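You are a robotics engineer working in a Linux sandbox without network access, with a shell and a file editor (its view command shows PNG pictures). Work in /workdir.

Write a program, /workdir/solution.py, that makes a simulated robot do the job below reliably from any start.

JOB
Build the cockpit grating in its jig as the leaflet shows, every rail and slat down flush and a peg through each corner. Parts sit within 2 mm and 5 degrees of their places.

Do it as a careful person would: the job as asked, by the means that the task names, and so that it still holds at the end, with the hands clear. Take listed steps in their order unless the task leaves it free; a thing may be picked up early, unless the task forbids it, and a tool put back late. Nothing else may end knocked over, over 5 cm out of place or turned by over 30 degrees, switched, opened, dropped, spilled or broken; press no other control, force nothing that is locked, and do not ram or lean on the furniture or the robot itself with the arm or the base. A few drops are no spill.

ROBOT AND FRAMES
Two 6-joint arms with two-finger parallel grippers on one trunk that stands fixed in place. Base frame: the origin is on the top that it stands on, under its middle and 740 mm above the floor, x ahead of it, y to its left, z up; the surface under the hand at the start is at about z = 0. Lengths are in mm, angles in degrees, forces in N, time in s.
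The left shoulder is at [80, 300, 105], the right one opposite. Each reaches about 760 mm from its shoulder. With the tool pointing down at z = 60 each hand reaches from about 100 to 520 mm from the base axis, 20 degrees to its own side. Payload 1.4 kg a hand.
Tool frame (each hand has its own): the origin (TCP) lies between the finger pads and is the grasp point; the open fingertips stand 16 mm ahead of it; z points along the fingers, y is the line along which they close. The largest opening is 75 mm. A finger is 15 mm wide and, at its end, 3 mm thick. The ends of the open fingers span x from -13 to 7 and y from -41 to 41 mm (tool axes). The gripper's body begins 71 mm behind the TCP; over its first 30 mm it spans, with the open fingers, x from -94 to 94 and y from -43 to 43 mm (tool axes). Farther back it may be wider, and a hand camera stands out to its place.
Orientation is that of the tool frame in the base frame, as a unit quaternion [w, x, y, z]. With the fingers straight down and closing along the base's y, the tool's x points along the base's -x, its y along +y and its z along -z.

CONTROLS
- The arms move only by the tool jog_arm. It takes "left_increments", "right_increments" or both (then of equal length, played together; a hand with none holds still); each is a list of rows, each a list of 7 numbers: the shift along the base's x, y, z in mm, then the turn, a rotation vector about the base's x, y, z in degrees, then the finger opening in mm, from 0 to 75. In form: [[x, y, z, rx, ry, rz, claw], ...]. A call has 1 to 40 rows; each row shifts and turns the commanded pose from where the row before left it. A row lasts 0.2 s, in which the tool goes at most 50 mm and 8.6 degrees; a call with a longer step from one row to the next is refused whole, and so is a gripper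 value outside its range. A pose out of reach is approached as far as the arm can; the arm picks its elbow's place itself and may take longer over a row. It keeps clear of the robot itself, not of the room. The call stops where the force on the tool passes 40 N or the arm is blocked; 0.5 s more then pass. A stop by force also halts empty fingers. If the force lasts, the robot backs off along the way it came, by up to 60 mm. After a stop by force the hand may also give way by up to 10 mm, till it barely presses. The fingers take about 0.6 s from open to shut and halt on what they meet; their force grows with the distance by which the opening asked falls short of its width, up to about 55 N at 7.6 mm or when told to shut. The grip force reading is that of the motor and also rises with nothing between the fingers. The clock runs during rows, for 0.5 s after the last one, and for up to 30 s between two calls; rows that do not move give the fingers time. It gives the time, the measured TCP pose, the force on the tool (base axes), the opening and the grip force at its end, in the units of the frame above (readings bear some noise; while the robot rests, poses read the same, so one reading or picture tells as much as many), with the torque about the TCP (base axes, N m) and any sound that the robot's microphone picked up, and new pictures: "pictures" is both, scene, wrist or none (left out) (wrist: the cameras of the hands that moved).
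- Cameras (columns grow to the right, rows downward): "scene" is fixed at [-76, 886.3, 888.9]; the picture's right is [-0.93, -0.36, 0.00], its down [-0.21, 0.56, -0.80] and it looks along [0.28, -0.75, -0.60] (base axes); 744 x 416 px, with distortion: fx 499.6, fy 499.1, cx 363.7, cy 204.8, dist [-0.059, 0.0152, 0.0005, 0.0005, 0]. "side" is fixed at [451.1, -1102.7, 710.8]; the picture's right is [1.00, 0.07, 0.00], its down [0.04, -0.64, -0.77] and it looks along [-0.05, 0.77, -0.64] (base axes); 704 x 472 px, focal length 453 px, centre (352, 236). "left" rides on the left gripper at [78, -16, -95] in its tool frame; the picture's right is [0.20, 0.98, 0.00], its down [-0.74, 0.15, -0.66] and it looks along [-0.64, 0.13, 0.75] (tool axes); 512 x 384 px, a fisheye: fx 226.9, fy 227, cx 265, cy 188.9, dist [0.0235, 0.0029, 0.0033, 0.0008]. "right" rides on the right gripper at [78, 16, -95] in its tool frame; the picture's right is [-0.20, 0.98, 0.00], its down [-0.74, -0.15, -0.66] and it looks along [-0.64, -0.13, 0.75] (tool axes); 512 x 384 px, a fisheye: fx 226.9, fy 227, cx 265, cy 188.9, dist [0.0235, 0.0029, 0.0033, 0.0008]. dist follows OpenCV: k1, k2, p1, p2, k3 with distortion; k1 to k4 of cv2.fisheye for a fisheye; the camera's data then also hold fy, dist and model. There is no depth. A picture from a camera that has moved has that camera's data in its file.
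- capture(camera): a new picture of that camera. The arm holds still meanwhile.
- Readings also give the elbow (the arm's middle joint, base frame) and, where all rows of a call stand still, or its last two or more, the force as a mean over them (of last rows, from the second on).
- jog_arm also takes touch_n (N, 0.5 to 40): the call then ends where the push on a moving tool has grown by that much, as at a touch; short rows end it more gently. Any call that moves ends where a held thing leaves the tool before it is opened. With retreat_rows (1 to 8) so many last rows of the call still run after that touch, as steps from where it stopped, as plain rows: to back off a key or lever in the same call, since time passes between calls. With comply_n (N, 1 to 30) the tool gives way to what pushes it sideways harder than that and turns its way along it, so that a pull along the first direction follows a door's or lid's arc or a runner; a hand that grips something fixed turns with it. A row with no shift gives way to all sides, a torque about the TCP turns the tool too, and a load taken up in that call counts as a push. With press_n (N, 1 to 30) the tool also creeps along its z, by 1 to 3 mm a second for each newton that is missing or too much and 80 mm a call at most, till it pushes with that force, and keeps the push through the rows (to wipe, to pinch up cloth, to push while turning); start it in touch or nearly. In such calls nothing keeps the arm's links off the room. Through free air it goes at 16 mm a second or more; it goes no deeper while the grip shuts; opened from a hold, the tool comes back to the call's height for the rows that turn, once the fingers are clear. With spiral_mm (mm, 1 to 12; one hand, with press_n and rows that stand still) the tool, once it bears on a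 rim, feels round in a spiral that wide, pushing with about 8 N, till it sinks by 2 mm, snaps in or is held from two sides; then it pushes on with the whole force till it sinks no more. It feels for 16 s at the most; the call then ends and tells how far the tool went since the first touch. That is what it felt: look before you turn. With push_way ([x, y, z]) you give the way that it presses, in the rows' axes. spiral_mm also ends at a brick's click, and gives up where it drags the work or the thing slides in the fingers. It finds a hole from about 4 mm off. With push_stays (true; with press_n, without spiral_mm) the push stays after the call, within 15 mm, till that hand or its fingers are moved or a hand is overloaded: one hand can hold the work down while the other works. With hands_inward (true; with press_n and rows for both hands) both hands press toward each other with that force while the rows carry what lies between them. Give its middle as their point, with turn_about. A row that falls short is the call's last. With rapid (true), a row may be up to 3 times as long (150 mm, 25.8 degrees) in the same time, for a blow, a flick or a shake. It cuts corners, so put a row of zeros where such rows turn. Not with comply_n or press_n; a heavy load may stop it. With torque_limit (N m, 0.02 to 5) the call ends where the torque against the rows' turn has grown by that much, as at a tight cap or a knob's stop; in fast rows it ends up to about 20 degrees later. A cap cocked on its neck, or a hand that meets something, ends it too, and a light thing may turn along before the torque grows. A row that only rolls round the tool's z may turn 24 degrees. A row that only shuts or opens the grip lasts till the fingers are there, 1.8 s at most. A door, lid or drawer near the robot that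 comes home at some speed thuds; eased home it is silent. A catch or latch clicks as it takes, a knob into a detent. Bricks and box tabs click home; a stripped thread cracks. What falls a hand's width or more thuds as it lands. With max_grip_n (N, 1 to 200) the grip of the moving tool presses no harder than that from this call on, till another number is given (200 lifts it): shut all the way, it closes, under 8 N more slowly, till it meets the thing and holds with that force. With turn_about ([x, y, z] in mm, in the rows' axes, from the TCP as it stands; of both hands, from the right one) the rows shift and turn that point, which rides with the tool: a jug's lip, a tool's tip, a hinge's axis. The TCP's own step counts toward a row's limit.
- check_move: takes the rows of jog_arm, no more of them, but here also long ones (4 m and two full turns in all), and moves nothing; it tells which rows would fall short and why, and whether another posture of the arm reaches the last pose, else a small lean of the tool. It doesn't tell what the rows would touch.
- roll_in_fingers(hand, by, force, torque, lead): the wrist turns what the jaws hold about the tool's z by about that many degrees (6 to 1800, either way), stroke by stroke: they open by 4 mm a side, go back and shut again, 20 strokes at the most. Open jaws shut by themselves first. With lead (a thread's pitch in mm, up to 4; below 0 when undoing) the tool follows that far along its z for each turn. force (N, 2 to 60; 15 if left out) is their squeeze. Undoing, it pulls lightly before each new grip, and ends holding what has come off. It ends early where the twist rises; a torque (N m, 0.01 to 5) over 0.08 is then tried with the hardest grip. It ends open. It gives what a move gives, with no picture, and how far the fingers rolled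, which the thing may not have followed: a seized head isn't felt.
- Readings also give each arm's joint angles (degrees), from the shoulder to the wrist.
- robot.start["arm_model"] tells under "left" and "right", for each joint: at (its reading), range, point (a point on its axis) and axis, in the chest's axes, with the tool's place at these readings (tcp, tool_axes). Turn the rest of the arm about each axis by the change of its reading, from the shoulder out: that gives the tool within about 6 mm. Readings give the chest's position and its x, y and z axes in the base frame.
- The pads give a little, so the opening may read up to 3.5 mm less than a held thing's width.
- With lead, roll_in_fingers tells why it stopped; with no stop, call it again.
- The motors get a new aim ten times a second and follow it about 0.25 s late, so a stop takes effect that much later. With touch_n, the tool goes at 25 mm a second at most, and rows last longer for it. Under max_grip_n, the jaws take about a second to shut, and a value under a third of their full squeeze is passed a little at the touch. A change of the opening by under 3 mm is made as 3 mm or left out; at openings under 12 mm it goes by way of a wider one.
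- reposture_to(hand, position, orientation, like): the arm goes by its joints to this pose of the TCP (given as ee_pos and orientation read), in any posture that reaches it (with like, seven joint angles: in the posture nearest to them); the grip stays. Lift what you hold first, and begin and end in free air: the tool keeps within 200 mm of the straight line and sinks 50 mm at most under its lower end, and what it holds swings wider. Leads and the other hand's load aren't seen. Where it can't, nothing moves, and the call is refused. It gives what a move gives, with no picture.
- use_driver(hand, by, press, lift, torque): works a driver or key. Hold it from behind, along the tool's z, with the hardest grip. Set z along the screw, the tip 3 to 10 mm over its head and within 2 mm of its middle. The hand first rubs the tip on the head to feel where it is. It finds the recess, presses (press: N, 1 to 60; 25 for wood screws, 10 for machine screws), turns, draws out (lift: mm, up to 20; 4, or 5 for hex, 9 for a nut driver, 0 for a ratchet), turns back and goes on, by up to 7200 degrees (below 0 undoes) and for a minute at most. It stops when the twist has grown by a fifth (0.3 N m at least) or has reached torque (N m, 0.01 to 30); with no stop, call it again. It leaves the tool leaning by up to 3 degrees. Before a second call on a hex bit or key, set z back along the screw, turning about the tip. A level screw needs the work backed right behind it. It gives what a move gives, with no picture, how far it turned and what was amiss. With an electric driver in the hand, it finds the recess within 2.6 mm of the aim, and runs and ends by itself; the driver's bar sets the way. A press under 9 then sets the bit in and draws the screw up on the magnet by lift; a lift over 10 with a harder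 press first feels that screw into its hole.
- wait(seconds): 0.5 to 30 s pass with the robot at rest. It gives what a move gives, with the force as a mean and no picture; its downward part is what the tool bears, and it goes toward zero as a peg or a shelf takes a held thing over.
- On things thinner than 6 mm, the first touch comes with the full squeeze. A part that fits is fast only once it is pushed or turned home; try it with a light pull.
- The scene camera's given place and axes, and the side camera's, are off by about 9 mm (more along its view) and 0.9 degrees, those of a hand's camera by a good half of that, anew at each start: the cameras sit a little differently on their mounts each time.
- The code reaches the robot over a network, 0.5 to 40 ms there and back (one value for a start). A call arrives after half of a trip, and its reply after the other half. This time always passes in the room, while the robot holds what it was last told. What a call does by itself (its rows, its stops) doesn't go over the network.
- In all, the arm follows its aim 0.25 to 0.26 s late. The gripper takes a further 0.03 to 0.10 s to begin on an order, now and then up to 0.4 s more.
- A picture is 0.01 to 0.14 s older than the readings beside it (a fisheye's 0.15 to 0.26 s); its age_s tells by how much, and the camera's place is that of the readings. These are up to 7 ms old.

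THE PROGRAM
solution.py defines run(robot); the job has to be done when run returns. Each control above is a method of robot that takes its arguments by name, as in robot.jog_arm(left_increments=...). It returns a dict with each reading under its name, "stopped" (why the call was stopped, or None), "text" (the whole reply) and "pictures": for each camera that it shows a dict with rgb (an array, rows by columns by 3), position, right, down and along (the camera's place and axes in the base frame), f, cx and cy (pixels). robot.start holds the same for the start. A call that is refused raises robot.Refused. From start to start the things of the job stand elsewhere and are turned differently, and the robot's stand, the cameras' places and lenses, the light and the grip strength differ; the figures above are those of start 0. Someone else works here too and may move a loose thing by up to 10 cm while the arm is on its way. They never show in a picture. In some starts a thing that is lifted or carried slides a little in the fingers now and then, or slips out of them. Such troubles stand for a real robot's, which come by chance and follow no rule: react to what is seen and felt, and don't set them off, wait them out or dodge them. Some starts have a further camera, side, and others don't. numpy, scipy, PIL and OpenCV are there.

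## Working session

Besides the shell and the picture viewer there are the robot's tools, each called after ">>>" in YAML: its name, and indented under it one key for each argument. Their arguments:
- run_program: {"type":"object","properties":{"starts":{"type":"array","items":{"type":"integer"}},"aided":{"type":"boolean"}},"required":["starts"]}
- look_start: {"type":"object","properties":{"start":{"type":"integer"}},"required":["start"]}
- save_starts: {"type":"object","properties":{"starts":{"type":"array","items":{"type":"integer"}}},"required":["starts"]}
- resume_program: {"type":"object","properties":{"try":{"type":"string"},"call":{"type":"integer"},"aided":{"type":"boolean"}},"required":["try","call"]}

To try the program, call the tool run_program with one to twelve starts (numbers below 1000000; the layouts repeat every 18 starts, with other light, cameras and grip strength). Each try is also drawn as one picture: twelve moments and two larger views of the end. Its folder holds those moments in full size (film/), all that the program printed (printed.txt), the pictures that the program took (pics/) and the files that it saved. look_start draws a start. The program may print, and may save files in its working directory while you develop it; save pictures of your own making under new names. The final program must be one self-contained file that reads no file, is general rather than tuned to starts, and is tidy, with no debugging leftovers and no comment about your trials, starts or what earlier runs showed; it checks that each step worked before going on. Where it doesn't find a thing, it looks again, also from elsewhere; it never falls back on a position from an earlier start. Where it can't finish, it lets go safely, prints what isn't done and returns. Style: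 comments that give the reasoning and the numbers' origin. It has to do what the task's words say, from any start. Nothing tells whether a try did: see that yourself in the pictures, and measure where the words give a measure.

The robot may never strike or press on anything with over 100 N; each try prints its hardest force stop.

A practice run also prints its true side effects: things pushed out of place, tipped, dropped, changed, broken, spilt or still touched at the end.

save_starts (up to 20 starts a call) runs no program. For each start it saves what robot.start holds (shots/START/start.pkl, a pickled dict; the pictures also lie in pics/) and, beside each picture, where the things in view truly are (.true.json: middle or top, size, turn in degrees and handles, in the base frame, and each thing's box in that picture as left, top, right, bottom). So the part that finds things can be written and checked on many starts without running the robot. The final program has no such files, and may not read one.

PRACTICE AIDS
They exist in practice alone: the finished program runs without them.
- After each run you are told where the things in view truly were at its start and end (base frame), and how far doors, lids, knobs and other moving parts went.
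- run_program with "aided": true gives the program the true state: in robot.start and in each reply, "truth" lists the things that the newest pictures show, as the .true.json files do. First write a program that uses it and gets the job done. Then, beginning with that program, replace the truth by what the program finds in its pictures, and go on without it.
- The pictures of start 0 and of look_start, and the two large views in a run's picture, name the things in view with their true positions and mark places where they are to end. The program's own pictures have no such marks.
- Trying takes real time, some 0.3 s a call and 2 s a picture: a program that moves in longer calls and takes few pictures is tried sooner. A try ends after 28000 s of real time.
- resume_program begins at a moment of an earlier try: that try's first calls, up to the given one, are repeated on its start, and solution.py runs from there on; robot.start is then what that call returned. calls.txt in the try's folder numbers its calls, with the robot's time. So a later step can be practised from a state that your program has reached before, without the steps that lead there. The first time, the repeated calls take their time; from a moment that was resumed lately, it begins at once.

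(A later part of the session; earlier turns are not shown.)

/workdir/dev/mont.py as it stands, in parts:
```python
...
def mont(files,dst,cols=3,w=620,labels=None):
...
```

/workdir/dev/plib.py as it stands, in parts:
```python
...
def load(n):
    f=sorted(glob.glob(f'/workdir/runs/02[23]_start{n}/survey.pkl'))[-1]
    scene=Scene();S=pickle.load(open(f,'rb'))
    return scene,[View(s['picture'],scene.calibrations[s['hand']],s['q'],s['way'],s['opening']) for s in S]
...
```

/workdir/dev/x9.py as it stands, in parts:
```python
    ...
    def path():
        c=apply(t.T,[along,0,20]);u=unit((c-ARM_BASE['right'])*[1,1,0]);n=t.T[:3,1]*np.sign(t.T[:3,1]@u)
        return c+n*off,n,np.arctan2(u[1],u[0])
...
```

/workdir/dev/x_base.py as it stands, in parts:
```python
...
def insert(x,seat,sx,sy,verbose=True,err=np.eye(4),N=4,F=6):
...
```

```bash
cd /workdir && md5sum solution.py; ls runs/040_start80 runs/040_start80/film; head -c 1500 runs/040_start80/calls.txt; echo; grep -n -i -E "stop|left the tool|thud|sound" runs/040_start*/calls.txt | cut -c1-260 | head -40
```

```text
62ceeb3aa930853d1eea9474cdde7385  solution.py
runs/040_start80:
calls.txt
film
film.png
pics
printed.txt
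solution.py

runs/040_start80/film:
00_0s.png
01_40s.png
02_64s.png
03_128s.png
04_183s.png
05_265s.png
06_331s.png
07_464s.png
08_647s.png
09_852s.png
10_957s.png
11_1079s.png
1 4.2 s jog_arm
2 8.3 s jog_arm
3 12.6 s jog_arm
4 13.7 s jog_arm
5 13.8 s capture
6 16.5 s jog_arm
7 16.5 s capture
8 19.2 s jog_arm
9 20.6 s jog_arm
10 20.6 s capture
11 21.7 s jog_arm
12 21.7 s capture
13 24.4 s jog_arm
14 25.6 s jog_arm
15 25.6 s capture
16 26.7 s jog_arm
17 26.7 s capture
18 34.1 s jog_arm
19 34.1 s capture
20 36.8 s jog_arm
21 36.8 s capture
22 39.6 s jog_arm
23 39.6 s capture
24 42.3 s jog_arm
25 42.3 s capture
26 46.9 s jog_arm
27 51.2 s jog_arm
28 52.7 s jog_arm
29 52.7 s capture
30 55.5 s jog_arm
31 55.5 s capture
32 58.2 s jog_arm
33 59.3 s jog_arm
34 59.3 s capture
35 60.4 s jog_arm
36 60.5 s capture
37 63.2 s jog_arm
38 64.3 s jog_arm
39 64.3 s capture
40 65.7 s jog_arm
41 65.7 s capture
42 73.2 s jog_arm
43 73.2 s capture
44 76.0 s jog_arm
45 76.0 s capture
46 78.7 s jog_arm
47 78.7 s capture
48 81.4 s jog_arm
49 81.5 s capture
50 86.0 s jog_arm
51 113.1 s jog_arm
52 113.1 s capture
53 115.2 s jog_arm
54 115.2 s capture
55 117.0 s jog_arm
56 118.9 s jog_arm
57 120.3 s jog_arm
58 122.5 s jog_arm
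59 122.5 s capture
60 126.0 s jog_arm
61 126.0 s capture
62 128.5 s jog_arm
63 128.5 s capture
64 130.6 s jog_arm
65 138.6 s jog_arm
66 138.6 s capture
67 139.8 s jog_arm
68 140.7 s jog_arm
69 142.6 s jog_arm
70 142.7 s capture
71 146.0 s jog_arm
72 146.0 s capture
73 148.1 s jog_arm
74 148.1 s capture
75 149.9 s jog_arm
76 151.8 s jog_arm
77 152.8 s jog_arm
78 154.9 s jog_arm
79 154.9 s capture
80 157.3 s jog_arm
81 157.3 s capture
82 159.6 s jog_arm
83 
```

View /workdir/runs/040_start80/film.png

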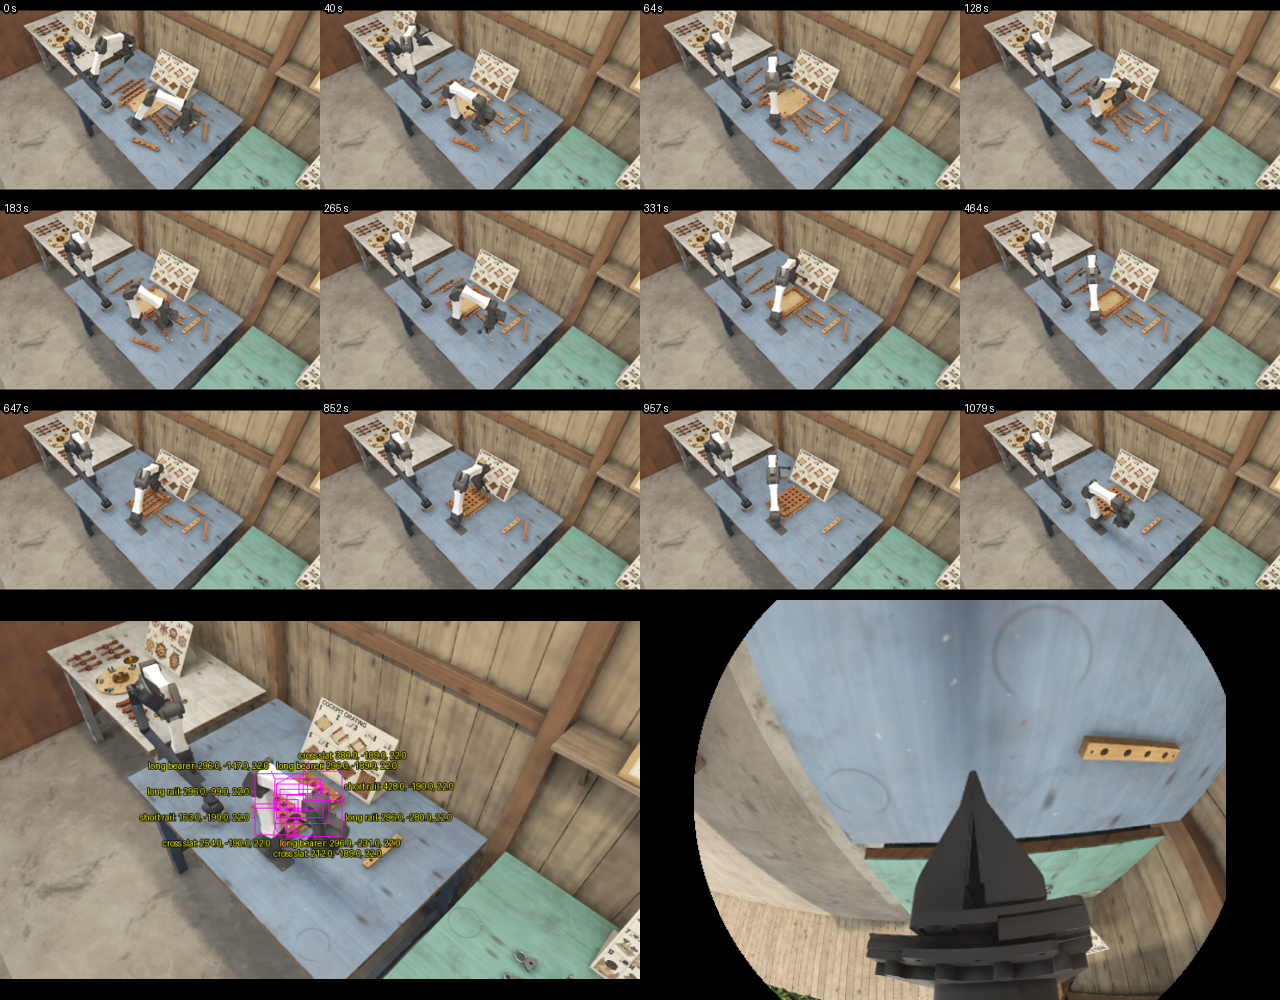

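```bash
cd /workdir && ls runs/040_start80/pics | head -6; ls runs/040_start80/pics | wc -l; cat runs/040_start80/pics/$(ls runs/040_start80/pics | grep json | sed -n 30p); echo; cat dev/mont.py | head -30; cat src/50_arm.py
```

```text
000_left.json
000_left.png
000_right.json
000_right.png
000_scene.json
000_scene.png
352
{"position": [191.1, -262.0, 125.1], "right": [0.2316, 0.9728, 0.0124], "down": [0.7144, -0.1787, 0.6767], "along": [0.6604, -0.1478, -0.7362], "f": 226.9, "cx": 265.0, "cy": 188.9, "fy": 227.0, "dist": [0.0235, 0.0029, 0.0033, 0.0008], "model": "fisheye", "age_s": 0.223}
import sys,cv2,numpy as np
def mont(files,dst,cols=3,w=620,labels=None):
    ims=[]
    for i,f in enumerate(files):
        im=cv2.imread(f) if isinstance(f,str) else f
        im=cv2.resize(im,(w,int(im.shape[0]*w/im.shape[1])),interpolation=cv2.INTER_AREA if w<im.shape[1] else cv2.INTER_CUBIC)
        if labels: cv2.putText(im,str(labels[i]),(5,18),0,0.6,(0,255,255),2)
        ims.append(im)
    h=max(i.shape[0] for i in ims)
    rows=(len(ims)+cols-1)//cols
    out=np.zeros((rows*h,cols*w,3),np.uint8)
    for i,im in enumerate(ims): out[i//cols*h:i//cols*h+im.shape[0],i%cols*w:i%cols*w+w]=im
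    cv2.imwrite(dst,out)
# ---------------------------------------------------------------- driving an arm

class Mishap(Exception):
    """A step didn't go as planned; the job goes on from what is then seen."""


class Arm:
    """One arm: what it was told, what it reads and what it holds.

    The joints are springs with dry friction. A joint that moves trails its `aim` by its
    friction, and it gives under weight; that `sag` is learnt on the way.
    """
    PLAY = 0.12 * DEG                                              # a joint's smallest useful step
    STIFFNESS = np.array([80, 80, 80, 10, 10, 10]) * 1e3           # N mm a radian, from pressing on the jig

    def __init__(self, robot, calibration):
        self.robot, self.calibration, self.hand = robot, calibration, calibration.hand
        self.reply = robot.start
        self.q = read_joints(self.reply, self.hand)
        self.aim, self.way, self.sag = self.q.copy(), np.zeros(6), np.zeros(6)
        self.claw, self.load, self.retreat = min(self.opening, 75.0), None, None
        # Moves are given as steps, so the robot's own aim has to be tracked; after a row that fell short it is in doubt.
        self.astray = False
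        # By how much the last picture showed the hand to be off its calibrated pose; it holds nearby.
        self.drift = np.eye(4)

    @property
    def opening(self):
        return self.reply[self.hand + "_grip_width"]

    @property
    def tool(self):
        return self.drift @ self.calibration.tool(self.q, self.way)

    @property
    def hold(self):
        """The load's pose in the tool frame."""
        return self.calibration.mount() @ self.load.grasp

    def joints(self, T):
        """The readings at this tool pose, once the backlash is taken up on the way there."""
        T = inverse(self.drift) @ T
        step = self.calibration.joints(T, self.way) - self.q
        return self.calibration.joints(T, np.where(np.abs(step) > self.PLAY, np.sign(step), self.way))

    def friction(self, q):
        """How far each joint trails a slow aim; the shoulder's friction grows with the torque on it."""
        torque = abs(self.calibration.gravity_torque(q)[0] + Calibration.MEAN_TORQUE[0])
        return np.array([0.22, 0.21 + 0.05 * torque, 0.37, 0.25, 0.3, 0.22]) * DEG

    def lift(self, q):
        """What to add to an aim against the weight of the arm and of its load."""
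        if not self.load:
            return self.sag
        middle = apply(self.calibration.tool(q) @ self.hold, self.load.thing.middle)
        return self.sag + self.strain(q, middle, (0, 0, self.load.weight))

    def play(self, aims, claw=None):
        """Run a row for each of these commanded joint angles."""
        if not np.isfinite(aims).all():
            raise Mishap("a pose is out of reach")
        self.claw = self.claw if claw is None else float(claw)
        chain = [self.aim]
        for aim in np.clip(aims, JOINT_MIN - 1.5 * DEG, JOINT_MAX + 1.5 * DEG):
            chain += list(np.linspace(chain[-1], aim, 2 + int(self.length([chain[-1], aim], 46, 8)[0]))[1:])
        for first in range(0, len(chain) - 1, 40):
            chunk = chain[first:first + 41]
            rows = [[*twist[3:].tolist(), *(twist[:3] / DEG).tolist(), self.claw] for twist in self.twists(chunk)]
            self.reply = self.robot.jog_arm(**{self.hand + "_increments": rows})
            self.follow_backlash(np.array(chunk), read_joints(self.reply, self.hand))
            short = re.search(r"out of reach\D*(\d+)", self.reply["text"])
            self.aim = chunk[-1]
            if self.reply["stopped"]:
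                self.aim, self.astray = self.q.copy(), False
            elif short:
                ends = np.sort(chunk[min(int(short[1]), len(rows)) - 1:][:2], axis=0)
                self.aim, self.astray = np.clip(self.q + self.lift(self.q), *ends), True
            if self.load and self.opening < self.load.width - 5:
                raise Mishap(f"the {self.load.thing.kind} slipped out")
            if self.reply["stopped"] or short:
                self.retreat = chain[max(0, first + np.abs(chunk - self.q).max(1).argmin() - 2)]
                raise Mishap("the arm was stopped")

    def back_off(self):
        """After a stop, go back a little along the way that led to it."""
        retreat, self.retreat = self.retreat, None
        if retreat is not None:
            self.follow([retreat], 12)

    def twists(self, points):
        poses = forward(self.hand, np.array(points))
        return np.array([twist_between(a, b, a[:3, 3]) for a, b in zip(poses, poses[1:])])

    def length(self, points, stride, turn):
        """How many rows of so many millimetres and degrees each step between these joint angles takes."""
        return (np.linalg.norm(self.twists(points).reshape(-1, 2, 3), axis=2) / [turn * DEG, stride]).max(1)

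    def follow_backlash(self, aims, end):
        """Note the sense in which each joint moved last on its way to `end`."""
        trail, slack = [self.q], 1.8 * self.friction(end)
        for aim in aims[1:-1] - self.lift(end):
            trail.append(np.clip(trail[-1], aim - slack, aim + slack))
        for step in np.diff([*trail, end], axis=0):
            self.way = np.clip(self.way + step / self.PLAY, -1, 1)
        self.q = end

    def paced(self, points, stride):
        """Joint angles along a polyline, one for each row, eased at both ends."""
        points = np.array([self.q, *points])
        fine = np.concatenate([np.linspace(a, b, 8, endpoint=False) for a, b in zip(points, points[1:])] + [points[-1:]])
        along = np.r_[0, np.cumsum(self.length(fine, stride, min(6.5, stride / 3)) + 1e-9)]
        pace = np.r_[0.4, np.ones(max(0, int(along[-1] - 0.5))), 0.75, 0.35]
        return np.array([np.interp(np.cumsum(pace) / pace.sum() * along[-1], along, joint) for joint in fine.T]).T

    def follow(self, points, stride=38.0, claw=None):
        """Go along a polyline of joint angles through free air, with each aim ahead by the friction."""
        if not np.isfinite(points).all():
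            raise Mishap("a pose is out of reach")
        aims, q, sense, lead = [], self.q, np.zeros(6), self.aim - self.q
        for goal in self.paced(points, stride):
            sense = np.where(np.abs(goal - q) > self.PLAY, np.sign(goal - q), sense)
            q = np.where(sense * (goal - q) > 0, goal, q)
            aims.append(q + np.where(sense, self.lift(goal) + self.friction(goal) * sense, lead))
        # The joints creep on for most of a second, and a picture is a quarter of a second old.
        self.play(aims + aims[-1:] * 2, claw)
        # Most of a miss is stick and slip, which doesn't recur.
        self.sag += 0.3 * (not self.astray) * np.abs(sense) * np.clip(q - self.q, -DEG, DEG)

    def fly(self, points, claw):
        """As `follow`, far from everything. There the miss shows by how much the robot's aim was astray."""
        self.follow(points, claw=claw)
        if self.astray:
            self.aim, self.astray = self.aim + self.q - points[-1], False
            self.follow(points[-1:])

    def glide(self, T, stride=12.0, within=np.inf, corrections=3):
        """Go straight to a tool pose, and correct till the fingertips are within so many millimetres of it."""
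        start = self.tool
        self.follow([self.joints(blend(start, T, share)) for share in (1 / 3, 2 / 3, 1)], stride)
        for _ in range(corrections):
            if self.miss(T) > within:
                self.follow([self.joints(T)], stride)

    def miss(self, T):
        """How far the fingertips, or the corners of the load, are from where they would be at this tool pose."""
        points = apply(self.hold, self.load.thing.box) if self.load else TIP[None]
        return np.linalg.norm(apply(self.tool, points) - apply(T, points), axis=1).max()

    def strain(self, q, point, force):
        """What to add to an aim so that the hand, staying at q, pushes with this force at this point."""
        frames = links(self.hand, q)
        point = apply(frames[-1] @ inverse(self.calibration.tool(q)), point)
        return np.array([T[:3, axis] @ np.cross(point - T[:3, 3], force)
                         for T, axis in zip(frames, (2, 1, 1, 1, 0, 2))]) / self.STIFFNESS

    def work(self, steps, claw=None):
        """Go through steps in touch with something: each a tool pose, a point, the force there, and its rows."""
        aims, last, lead = [self.aim], self.q, self.aim - self.q - self.lift(self.q)
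        for T, point, force, rows in steps:
            q = self.joints(T)
            strain = self.strain(q, point, force)
            # The lead over a joint's friction changes sides as far as the joint is to move or push the other way.
            friction = self.friction(q)
            lead = np.clip(lead + 3 * (q - last + strain), -friction, friction)
            aims += list(np.linspace(aims[-1], q + self.lift(q) + lead + strain, rows + 1)[1:])
            last = q
        self.play(aims[1:], claw)

    def relax(self):
        """Stop pushing."""
        self.play(np.linspace(self.aim, self.q + self.lift(self.q), 3)[1:])

    def grip(self, claw):
        self.play([self.aim], claw)

    def raised(self, T, height):
        """This tool pose lifted, and leant outward as little as the arm's reach demands."""
        tip = apply(T, TIP)
        axis = unit(np.cross(tip - ARM_BASE[self.hand], [0, 0, 1]))
        poses = np.array([shift(z=height) @ motion(np.r_[axis * lean * DEG, 0, 0, 0], tip) @ T for lean in range(40)])
        return poses[np.argmax(np.minimum(self.calibration.spare(self.joints(poses)), DEG))]

    def view(self):
        picture = self.robot.capture(camera=self.hand)["pictures"][self.hand]
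        return View(picture, self.calibration, self.q, self.way, self.opening)
```

```bash
cd /workdir && cat > dev/tl.py <<'E'
"""timeline of a plain run from its pictures: fingertip place at each picture"""
import sys,json,glob,os,numpy as np
d='runs/'+sys.argv[1]
calls=[l.split() for l in open(d+'/calls.txt')]
caps=[(int(c[0]),float(c[1])) for c in calls if c[3]=='capture']
fs=sorted(f for f in glob.glob(d+'/pics/*.json') if not os.path.basename(f).startswith('000'))
out=[];last=0
for (n,t),f in zip(caps,fs):
    j=json.load(open(f)); s=1 if 'right' in f else -1
    M=np.array([[-0.203*s,0.979,0],[-0.738,-0.153*s,-0.657],[-0.643,-0.133*s,0.754]])
    C=np.array([j['right'],j['down'],j['along']])
    R=C.T@M
    p=np.array(j['position'])+R@(np.array([0,0,16])-[78,16*s,-95])
    out.append(f"{os.path.basename(f)[:3]}{'r' if s>0 else 'l'}c{n}+{n-last-1}({p[0]:.0f},{p[1]:.0f},{p[2]:.0f})"); last=n
a=int(sys.argv[2]) if len(sys.argv)>2 else 0
b=int(sys.argv[3]) if len(sys.argv)>3 else 9999
print(len(caps),len(fs)); print(' '.join(out[a:b]))
E
python dev/tl.py 040_start80 20
```

```text
172 172
066rc52+2(249,20,60) 068rc54+1(251,22,33) 074rc59+4(253,20,68) 076rc61+1(274,-280,73) 079rc63+1(277,-276,38) 083rc66+2(272,-280,16) 087rc70+3(270,-279,60) 090rc72+1(238,-38,74) 092rc74+1(238,-39,42) 098rc79+4(239,-43,76) 100rc81+1(318,-93,81) 102rc83+1(312,-94,46) 108rc88+4(318,-93,26) 113rc92+3(316,-94,60) 115rc94+1(181,-452,63) 118rc96+1(181,-453,34) 123rc101+4(181,-451,68) 126rc103+1(430,-206,74) 128rc105+1(435,-202,40) 135rc111+5(429,-209,17) 139rc115+3(428,-209,60) 141rc117+1(-6,-499,64) 143rc119+1(-5,-499,34) 149rc124+4(-3,-497,69) 151rc126+1(155,-169,73) 154rc128+1(152,-174,39) 157rc131+2(157,-168,16) 162rc135+3(158,-170,60) 164rc137+1(136,-570,81) 166rc139+1(139,-569,50) 172rc144+4(138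,-566,84) 174rc146+1(428,-277,87) 176rc148+1(427,-283,63) 179rc151+2(426,-278,30) 184rc155+3(425,-279,60) 186rc157+1(425,-546,78) 188rc159+1(427,-545,49) 194rc164+4(425,-543,78) 196rc166+1(447,-515,73) 202rc172+5(447,-517,62) 205rc174+1(147,-603,82) 207rc176+1(149,-604,51) 212rc181+4(150,-602,85) 214rc183+1(424,-96,88) 216rc185+1(428,-97,64) 222rc190+4(426,-95,32) 226rc194+3(424,-97,62) 228rc196+1(446,-519,78) 231rc198+1(448,-519,50) 236rc203+4(446,-518,80) 238rc205+1(157,-92,90) 240rc207+1(158,-90,68) 246rc212+4(154,-90,34) 250rc216+3(155,-91,64) 252rc218+1(590,-614,87) 254rc220+1(585,-616,58) 262rc227+6(585,-615,90) 264rc229+1(369,-669,85) 270rc235+5(368,-672,73) 273rc237+1(366,-668,81) 276rc240+2(364,-670,51) 281rc245+4(366,-668,85) 283rc247+1(162,-278,87) 285rc249+1(160,-276,60) 289rc252+2(161,-280,32) 294rc257+4(160,-280,61) 298rc261+3(162,-280,32) 302rc265+3(162,-280,56) 305rc267+1(297,71,64) 307rc269+1(295,72,36) 312rc274+4(293,73,66) 314rc276+1(271,-187,73) 316rc278+1(273,-177,53) 321rc282+3(270,-186,17) 325rc286+3(269,-187,61) 327rc288+1(207,121,66) 329rc290+1(208,123,38) 334rc295+4(211,121,70) 336rc297+1(272,-143,72) 338rc299+1(274,-134,54) 343rc303+3(270,-142,16) 347rc307+3(269,-142,61) 350lc310+2(256,287,58) 353lc312+1(274,334,68) 355lc314+1(229,278,161) 357lc316+1(315,321,57) 359lc318+1(316,321,29) 364lc323+4(315,322,63) 366lc325+1(260,101,59) 372lc331+5(259,104,61) 376rc334+2(294,96,66) 378rc336+1(292,94,38) 383rc341+4(294,93,74) 385rc343+1(313,-229,71) 387rc345+1(309,-221,51) 395rc352+6(314,-229,16) 399rc356+3(313,-230,60) 401rc358+1(375,-456,68) 403rc360+1(375,-457,40) 409rc366+5(373,-459,73) 411rc368+1(381,-166,80) 413rc370+1(377,-170,56) 420rc376+5(334,-163,79) 424rc380+3(335,-166,53) 429rc385+4(337,-161,29) 435rc390+4(340,-168,58) 439rc394+3(336,-162,23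) 443rc398+3(334,-162,62) 445rc400+1(315,-499,72) 447rc402+1(316,-499,42) 452rc407+4(319,-496,76) 455rc409+1(292,-160,83) 457rc411+1(291,-163,57) 464rc418+6(295,-160,26) 468rc422+3(295,-160,64) 470rc424+1(248,-445,73) 472rc426+1(250,-445,44) 481rc434+7(250,-441,77) 483rc436+1(250,-158,84) 487rc440+3(250,-164,58) 491rc444+3(252,-160,27) 495rc448+3(252,-159,65) 498rc450+1(518,-556,72) 503rc455+4(517,-552,35) 513rc465+9(511,-511,67) 518rc470+4(515,-509,44) 525rc477+6(517,-509,74) 528rc479+1(386,-205,90) 533rc484+4(385,-200,65) 540rc491+6(397,-209,45) 547rc498+6(391,-200,72) 555rc505+6(376,-206,34) 562rc512+6(378,-211,58) 566rc516+3(380,-206,25) 570rc520+3(380,-206,63) 572rc522+1(378,-725,75) 575rc525+2(381,-723,46) 582rc532+6(382,-722,81) 585rc534+1(377,35,70) 591rc540+5(377,32,66) 595lc544+3(345,37,73) 597lc546+1(343,35,43) 602lc551+4(344,38,78) 604lc553+1(200,-188,90) 606lc555+1(199,-188,70) 612lc560+4(192,-185,43) 616lc564+3(199,-189,68) 623lc571+6(198,-186,34) 627lc575+3(199,-186,74) 630rc578+2(273,-155,87) 633rc580+1(246,-187,223) 635rc582+1(239,-219,181)
```

```bash
cd /workdir && sed -n 366,378p runs/040_start80/calls.txt | tr '\n' ';'; echo; sed -n 450,520p runs/040_start80/calls.txt | awk '{printf "%s:%s%s ",$1,$2,substr($4,1,1)}'; python - <<'E'
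import sys; sys.path.insert(0,'dev')
from mont import mont
ns=[409,411,413,420,498,503,513,518,528,533,540,547]
mont([f'runs/040_start80/pics/{n:03d}_right.png' for n in ns],'/tmp/a.png',4,400,ns)
E
```

```text
366 635.2 s capture;367 642.3 s jog_arm;368 642.4 s capture;369 644.6 s jog_arm;370 644.7 s capture;371 646.7 s jog_arm;372 654.6 s jog_arm;373 656.1 s jog_arm;374 658.3 s jog_arm;375 660.1 s jog_arm;376 660.1 s capture;377 662.4 s jog_arm;378 663.9 s jog_arm;
450:806.7c 451:808.5j 452:810.0j 453:811.5j 454:813.0j 455:813.1c 456:814.7j 457:816.2j 458:817.7j 459:819.2j 460:821.0j 461:822.7j 462:824.4j 463:826.8j 464:828.7j 465:828.7c 466:830.5j 467:832.0j 468:833.5j 469:835.0j 470:835.0c 471:836.6j 472:838.2j 473:839.7j 474:841.6j 475:842.5j 476:844.7j 477:844.7c 478:852.4j 479:852.4c 480:855.0j 481:856.5j 482:858.1j 483:859.6j 484:859.6c 485:861.9j 486:863.7j 487:865.4j 488:867.1j 489:875.7j 490:877.0j 491:877.0c 492:878.6j 493:880.1j 494:882.3j 495:883.8j 496:885.3j 497:886.9j 498:886.9c 499:889.7j 500:891.4j 501:893.1j 502:894.9j 503:903.4j 504:904.7j 505:904.8c 506:906.3j 507:908.3j 508:910.0j 509:911.5j 510:913.1j 511:914.6j 512:914.6c 513:916.9j 514:925.5j 515:926.8j 516:926.8c 517:928.4j 518:929.3j 519:931.2j 520:931.3c 
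```

View /tmp/a.png

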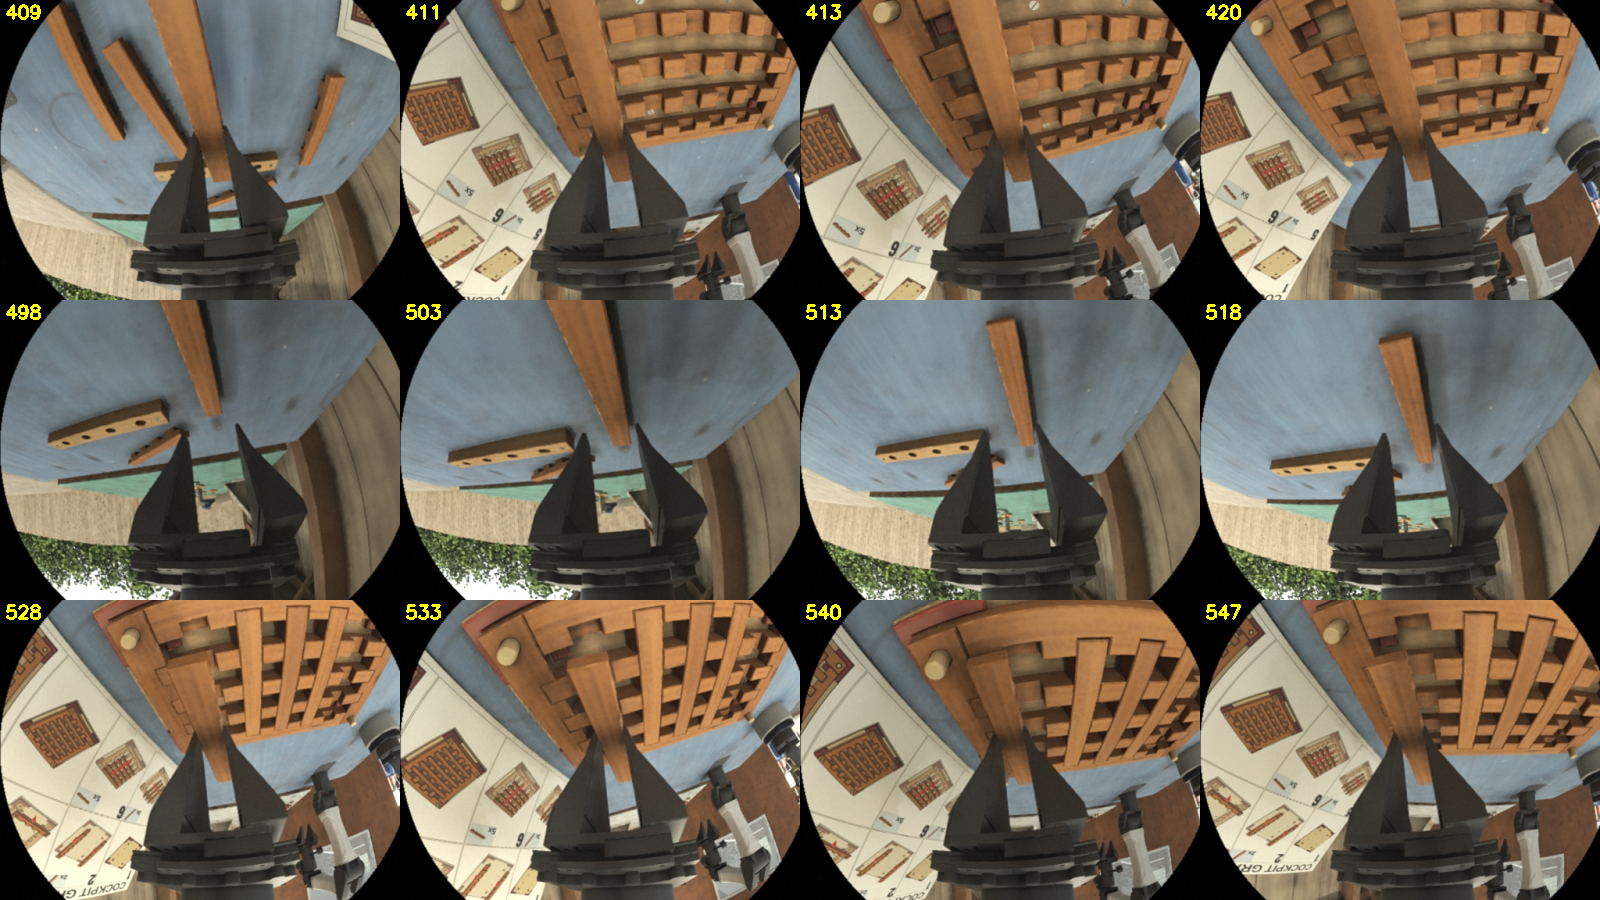

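```bash
cd /workdir && python dev/tl.py 040_start72 20 | sed 's/c[0-9]*+/+/g'; python dev/tl.py 040_start73 20 | sed 's/c[0-9]*+/+/g'
```

```text
209 209
066r+2(566,-787,104) 068r+1(597,-693,158) 071r+1(514,-775,147) 074r+1(594,-742,157) 076r+1(594,-743,153) 078r+1(594,-743,153) 080r+1(569,-737,176) 083r+1(569,-737,177) 085r+1(567,-736,175) 087r+1(641,-526,173) 090r+1(579,-596,153) 092r+1(661,-528,79) 094r+1(654,-483,137) 097r+1(643,-520,108) 100r+1(640,-409,119) 102r+1(657,-458,142) 105r+1(586,-479,161) 107r+1(628,-381,151) 111l+2(37,655,220) 113l+1(295,567,220) 116l+1(413,323,220) 118l+1(326,63,222) 121l+1(99,-52,219) 123l+1(337,79,220) 125l+1(411,340,219) 127l+1(279,579,220) 131r+2(36,-656,219) 133r+1(293,-569,219) 135r+1(416,-324,218) 138r+1(328,-66,219) 140r+1(99,53,220) 142r+1(339,-78,220) 145r+1(414,-339,220) 147r+1(283,-581,220) 150r+1(335,-22,62) 152r+1(335,-20,33) 157r+4(335,-20,67) 159r+1(368,-93,73) 161r+1(370,-96,37) 168r+5(367,-95,17) 173r+3(366,-94,60) 175r+1(372,54,66) 177r+1(371,55,36) 183r+5(370,55,72) 186r+1(376,-279,77) 188r+1(378,-278,42) 192r+3(372,-281,19) 197r+3(371,-281,61) 199r+1(312,-473,63) 201r+1(311,-474,34) 206r+4(312,-474,67) 209r+1(530,-210,78) 211r+1(533,-206,46) 216r+4(529,-208,21) 220r+3(528,-209,62) 223r+1(171,-513,63) 225r+1(171,-513,33) 230r+4(171,-513,66) 232r+1(263,-201,76) 235r+2(259,-198,42) 239r+2(261,-204,19) 243r+3(262,-204,62) 245r+1(218,-277,76) 247r+1(217,-278,47) 252r+4(218,-279,78) 254r+1(265,-283,87) 256r+1(262,-279,66) 262r+4(264,-281,32) 266r+3(264,-282,62) 268r+1(238,-630,78) 270r+1(237,-629,48) 276r+4(239,-628,81) 278r+1(259,-90,88) 280r+1(262,-91,65) 286r+5(257,-90,32) 290r+3(257,-91,62) 293r+1(393,-635,81) 295r+1(391,-633,48) 301r+5(393,-633,86) 303r+1(529,-278,90) 305r+1(528,-276,66) 308r+2(528,-279,34) 313r+3(528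,-280,63) 315r+1(553,-669,84) 318r+2(551,-669,59) 323r+4(553,-670,92) 325r+1(351,-666,86) 332r+5(349,-669,72) 334r+1(350,-666,80) 336r+1(350,-664,49) 343r+6(351,-663,85) 345r+1(528,-90,92) 349r+3(524,-90,68) 354r+3(525,-93,34) 358r+3(526,-93,62) 361l+2(426,195,58) 363l+1(426,198,33) 369l+4(427,200,69) 371l+1(336,-154,86) 373l+1(340,-157,64) 379l+5(333,-150,27) 383l+3(335,-147,67) 387r+2(434,141,71) 389r+1(429,147,45) 395r+5(431,142,81) 397r+1(334,-184,81) 399r+1(336,-177,59) 407r+6(331,-185,27) 411r+3(330,-184,67) 414l+2(293,311,59) 416l+1(293,312,31) 421l+4(292,313,65) 423l+1(261,134,62) 429l+5(262,136,63) 433r+2(289,121,68) 435r+1(288,122,38) 441r+5(287,123,70) 443r+1(408,-229,72) 446r+2(405,-224,53) 454r+6(409,-231,15) 458r+3(409,-231,59) 460r+1(453,-448,69) 462r+1(452,-448,41) 467r+4(453,-446,72) 469r+1(438,-163,79) 471r+1(437,-169,54) 478r+5(437,-165,22) 482r+3(438,-165,61) 484r+1(386,-452,69) 486r+1(387,-451,39) 492r+5(391,-450,73) 494r+1(398,-206,83) 496r+1(395,-204,56) 502r+4(395,-208,24) 506r+3(397,-208,62) 508r+1(529,-434,69) 510r+1(529,-434,41) 515r+4(527,-434,68) 517r+1(478,-207,82) 520r+2(483,-203,60) 526r+5(477,-210,23) 531r+3(478,-210,63) 533r+1(426,-713,68) 538r+4(429,-710,32) 546r+7(430,-716,81) 548r+1(144,-690,63) 554r+5(146,-689,62) 556r+1(133,-695,72) 558r+1(134,-694,40) 564r+4(135,-694,73) 567r+2(354,-160,81) 569r+1(351,-167,54) 573r+3(352,-162,23) 577r+3(354,-161,62) 579r+1(780,-466,86) 581r+1(782,-466,57) 588r+5(647,-503,83) 590r+1(605,-486,198) 592r+1(691,-462,84) 595r+2(692,-460,52) 604r+8(609,-501,79) 606r+1(543,-531,191) 608r+1(605,-448,75) 613r+4(608,-450,58) 619r+4(608,-452,79) 621r+1(312,-248,83) 623r+1(309,-242,57) 628r+4(312,-258,36) 632r+3(315,-243,63) 638r+5(298,-250,35) 642r+3(309,-253,58) 647r+3(310,-231,45) 651r+3(293,-457,72) 657r+5(293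,-459,66) 659r+1(353,-397,81) 661r+1(310,-406,233) 663r+1(392,-210,95) 665r+1(389,-206,228) 667r+1(317,-257,166) 669r+1(325,-433,71) 671r+1(326,-434,43) 677r+4(327,-435,75) 679r+1(313,-204,84) 681r+1(310,-200,58) 688r+6(311,-207,25) 692r+3(313,-206,64) 694r+1(382,-211,101) 696r+1(346,-240,246) 699r+2(326,-113,173)
205 205
066r+2(294,66,62) 068r+1(292,65,33) 078r+7(325,28,76) 080r+1(304,14,218) 083r+1(247,43,143) 086r+1(315,-20,62) 088r+1(316,-21,35) 094r+4(317,-24,68) 096r+1(372,-97,73) 098r+1(373,-98,38) 106r+5(370,-95,17) 110r+3(368,-96,61) 113r+1(302,69,64) 115r+1(300,70,36) 120r+4(306,69,74) 123r+1(407,-281,75) 125r+1(400,-278,40) 130r+3(407,-280,18) 134r+3(408,-280,58) 136r+1(131,-505,63) 138r+1(130,-506,36) 144r+4(132,-504,70) 146r+1(260,-210,74) 150r+2(260,-207,42) 155r+3(264,-210,20) 159r+3(264,-212,63) 161r+1(200,-355,62) 164r+1(201,-355,33) 169r+4(198,-353,66) 171r+1(527,-204,74) 173r+1(531,-199,42) 179r+4(525,-205,17) 183r+3(524,-205,61) 186r+1(503,-209,98) 188r+1(498,-217,208) 190r+1(515,-336,78) 192r+1(516,-334,48) 199r+5(515,-336,80) 201r+1(528,-277,89) 203r+1(528,-273,64) 206r+2(527,-277,31) 211r+3(526,-277,62) 213r+1(441,-314,75) 215r+1(441,-316,47) 220r+4(440,-313,83) 222r+1(261,-276,91) 225r+1(266,-279,66) 228r+2(263,-274,35) 232r+3(261,-274,62) 234r+1(550,-459,79) 237r+2(549,-460,49) 243r+4(555,-458,96) 245r+1(258,-91,91) 247r+1(262,-92,64) 254r+5(259,-90,34) 258r+3(261,-93,61) 260r+1(569,-703,89) 262r+1(569,-701,59) 268r+4(571,-699,90) 270r+1(405,-699,83) 276r+5(405,-699,73) 278r+1(404,-695,80) 281r+1(400,-697,51) 286r+4(403,-696,86) 288r+1(525,-93,91) 290r+1(526,-97,67) 293r+2(525,-96,34) 298r+3(526,-96,66) 300r+1(318,162,68) 302r+1(316,163,43) 308r+5(319,162,77) 310r+1(379,-186,80) 314r+2(382,-180,59) 321r+6(377,-188,23) 325r+3(378,-188,66) 329l+2(304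,215,56) 331l+1(305,216,29) 336l+4(305,217,62) 339l+2(429,137,61) 342l+2(347,112,200) 345l+1(387,169,154) 347l+1(420,304,59) 349l+1(421,305,28) 354l+4(419,304,62) 356l+1(341,-139,69) 361l+3(342,-150,53) 365l+3(337,-141,19) 369l+3(338,-141,61) 371l+1(358,145,64) 373l+1(358,145,37) 379l+4(357,146,68) 381l+1(496,96,64) 386l+4(493,135,49) 389l+2(483,102,70) 393l+2(492,155,201) 396r+2(456,108,69) 400r+3(455,104,40) 405r+4(456,107,75) 407r+1(338,-228,78) 409r+1(341,-223,57) 416r+5(335,-230,22) 420r+3(335,-230,64) 422r+1(265,-642,72) 424r+1(268,-642,43) 429r+4(269,-638,76) 431r+1(476,-163,81) 434r+1(483,-166,57) 439r+4(480,-164,24) 443r+3(479,-163,62) 445r+1(500,-436,64) 447r+1(504,-437,39) 454r+5(471,-463,75) 456r+1(470,-418,210) 458r+1(455,-455,207) 460r+1(371,-376,71) 462r+1(369,-377,42) 467r+4(369,-372,74) 469r+1(355,-162,82) 471r+1(351,-164,56) 477r+4(354,-159,25) 481r+3(353,-160,63) 483r+1(446,-422,69) 485r+1(445,-422,38) 490r+4(447,-418,72) 492r+1(437,-161,83) 494r+1(436,-167,58) 498r+3(439,-161,25) 502r+3(438,-162,63) 505r+1(532,-432,66) 507r+1(531,-434,38) 513r+5(532,-435,80) 516r+2(500,-258,70) 518r+1(450,-198,212) 521r+2(484,-326,140) 524r+1(335,-323,92) 526r+1(335,-324,61) 531r+4(334,-324,96) 533r+1(343,94,76) 538r+4(354,58,57) 540r+1(376,65,75) 542r+1(363,48,213) 546l+2(348,84,64) 548l+1(346,85,37) 556r+7(338,116,73) 559r+2(348,60,217) 561r+1(391,-8,166) 565l+2(341,85,64) 567l+1(341,85,37) 572l+4(340,84,71) 574l+1(434,302,73) 579l+4(420,268,59) 581l+1(427,275,75) 584l+2(441,350,201) 586l+1(434,294,63) 588l+1(433,294,34) 594l+4(432,294,67) 596l+1(313,-169,80) 598l+1(315,-172,57) 605l+6(311,-167,23) 609l+3(311,-166,58) 612r+2(610,-526,61) 617r+4(610,-528,47) 628r+9(614,-527,99) 630r+1(405,-450,76) 639r+8(407,-450,60) 641r+1(419,-442,70) 643r+1(418,-443,40) 649r+5(435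,-395,70) 652r+2(398,-437,190) 656r+2(354,-385,153) 658r+1(412,-444,69) 660r+1(414,-446,41) 665r+4(414,-445,74) 667r+1(406,-483,70) 673r+5(404,-485,66) 675r+1(405,-485,73) 677r+1(405,-484,41) 682r+4(405,-482,73) 684r+1(394,-204,81) 686r+1(393,-199,56) 693r+5(396,-206,23) 697r+3(399,-206,63) 699r+1(387,-220,95) 701r+1(366,-194,230) 703r+1(336,-279,199)
```

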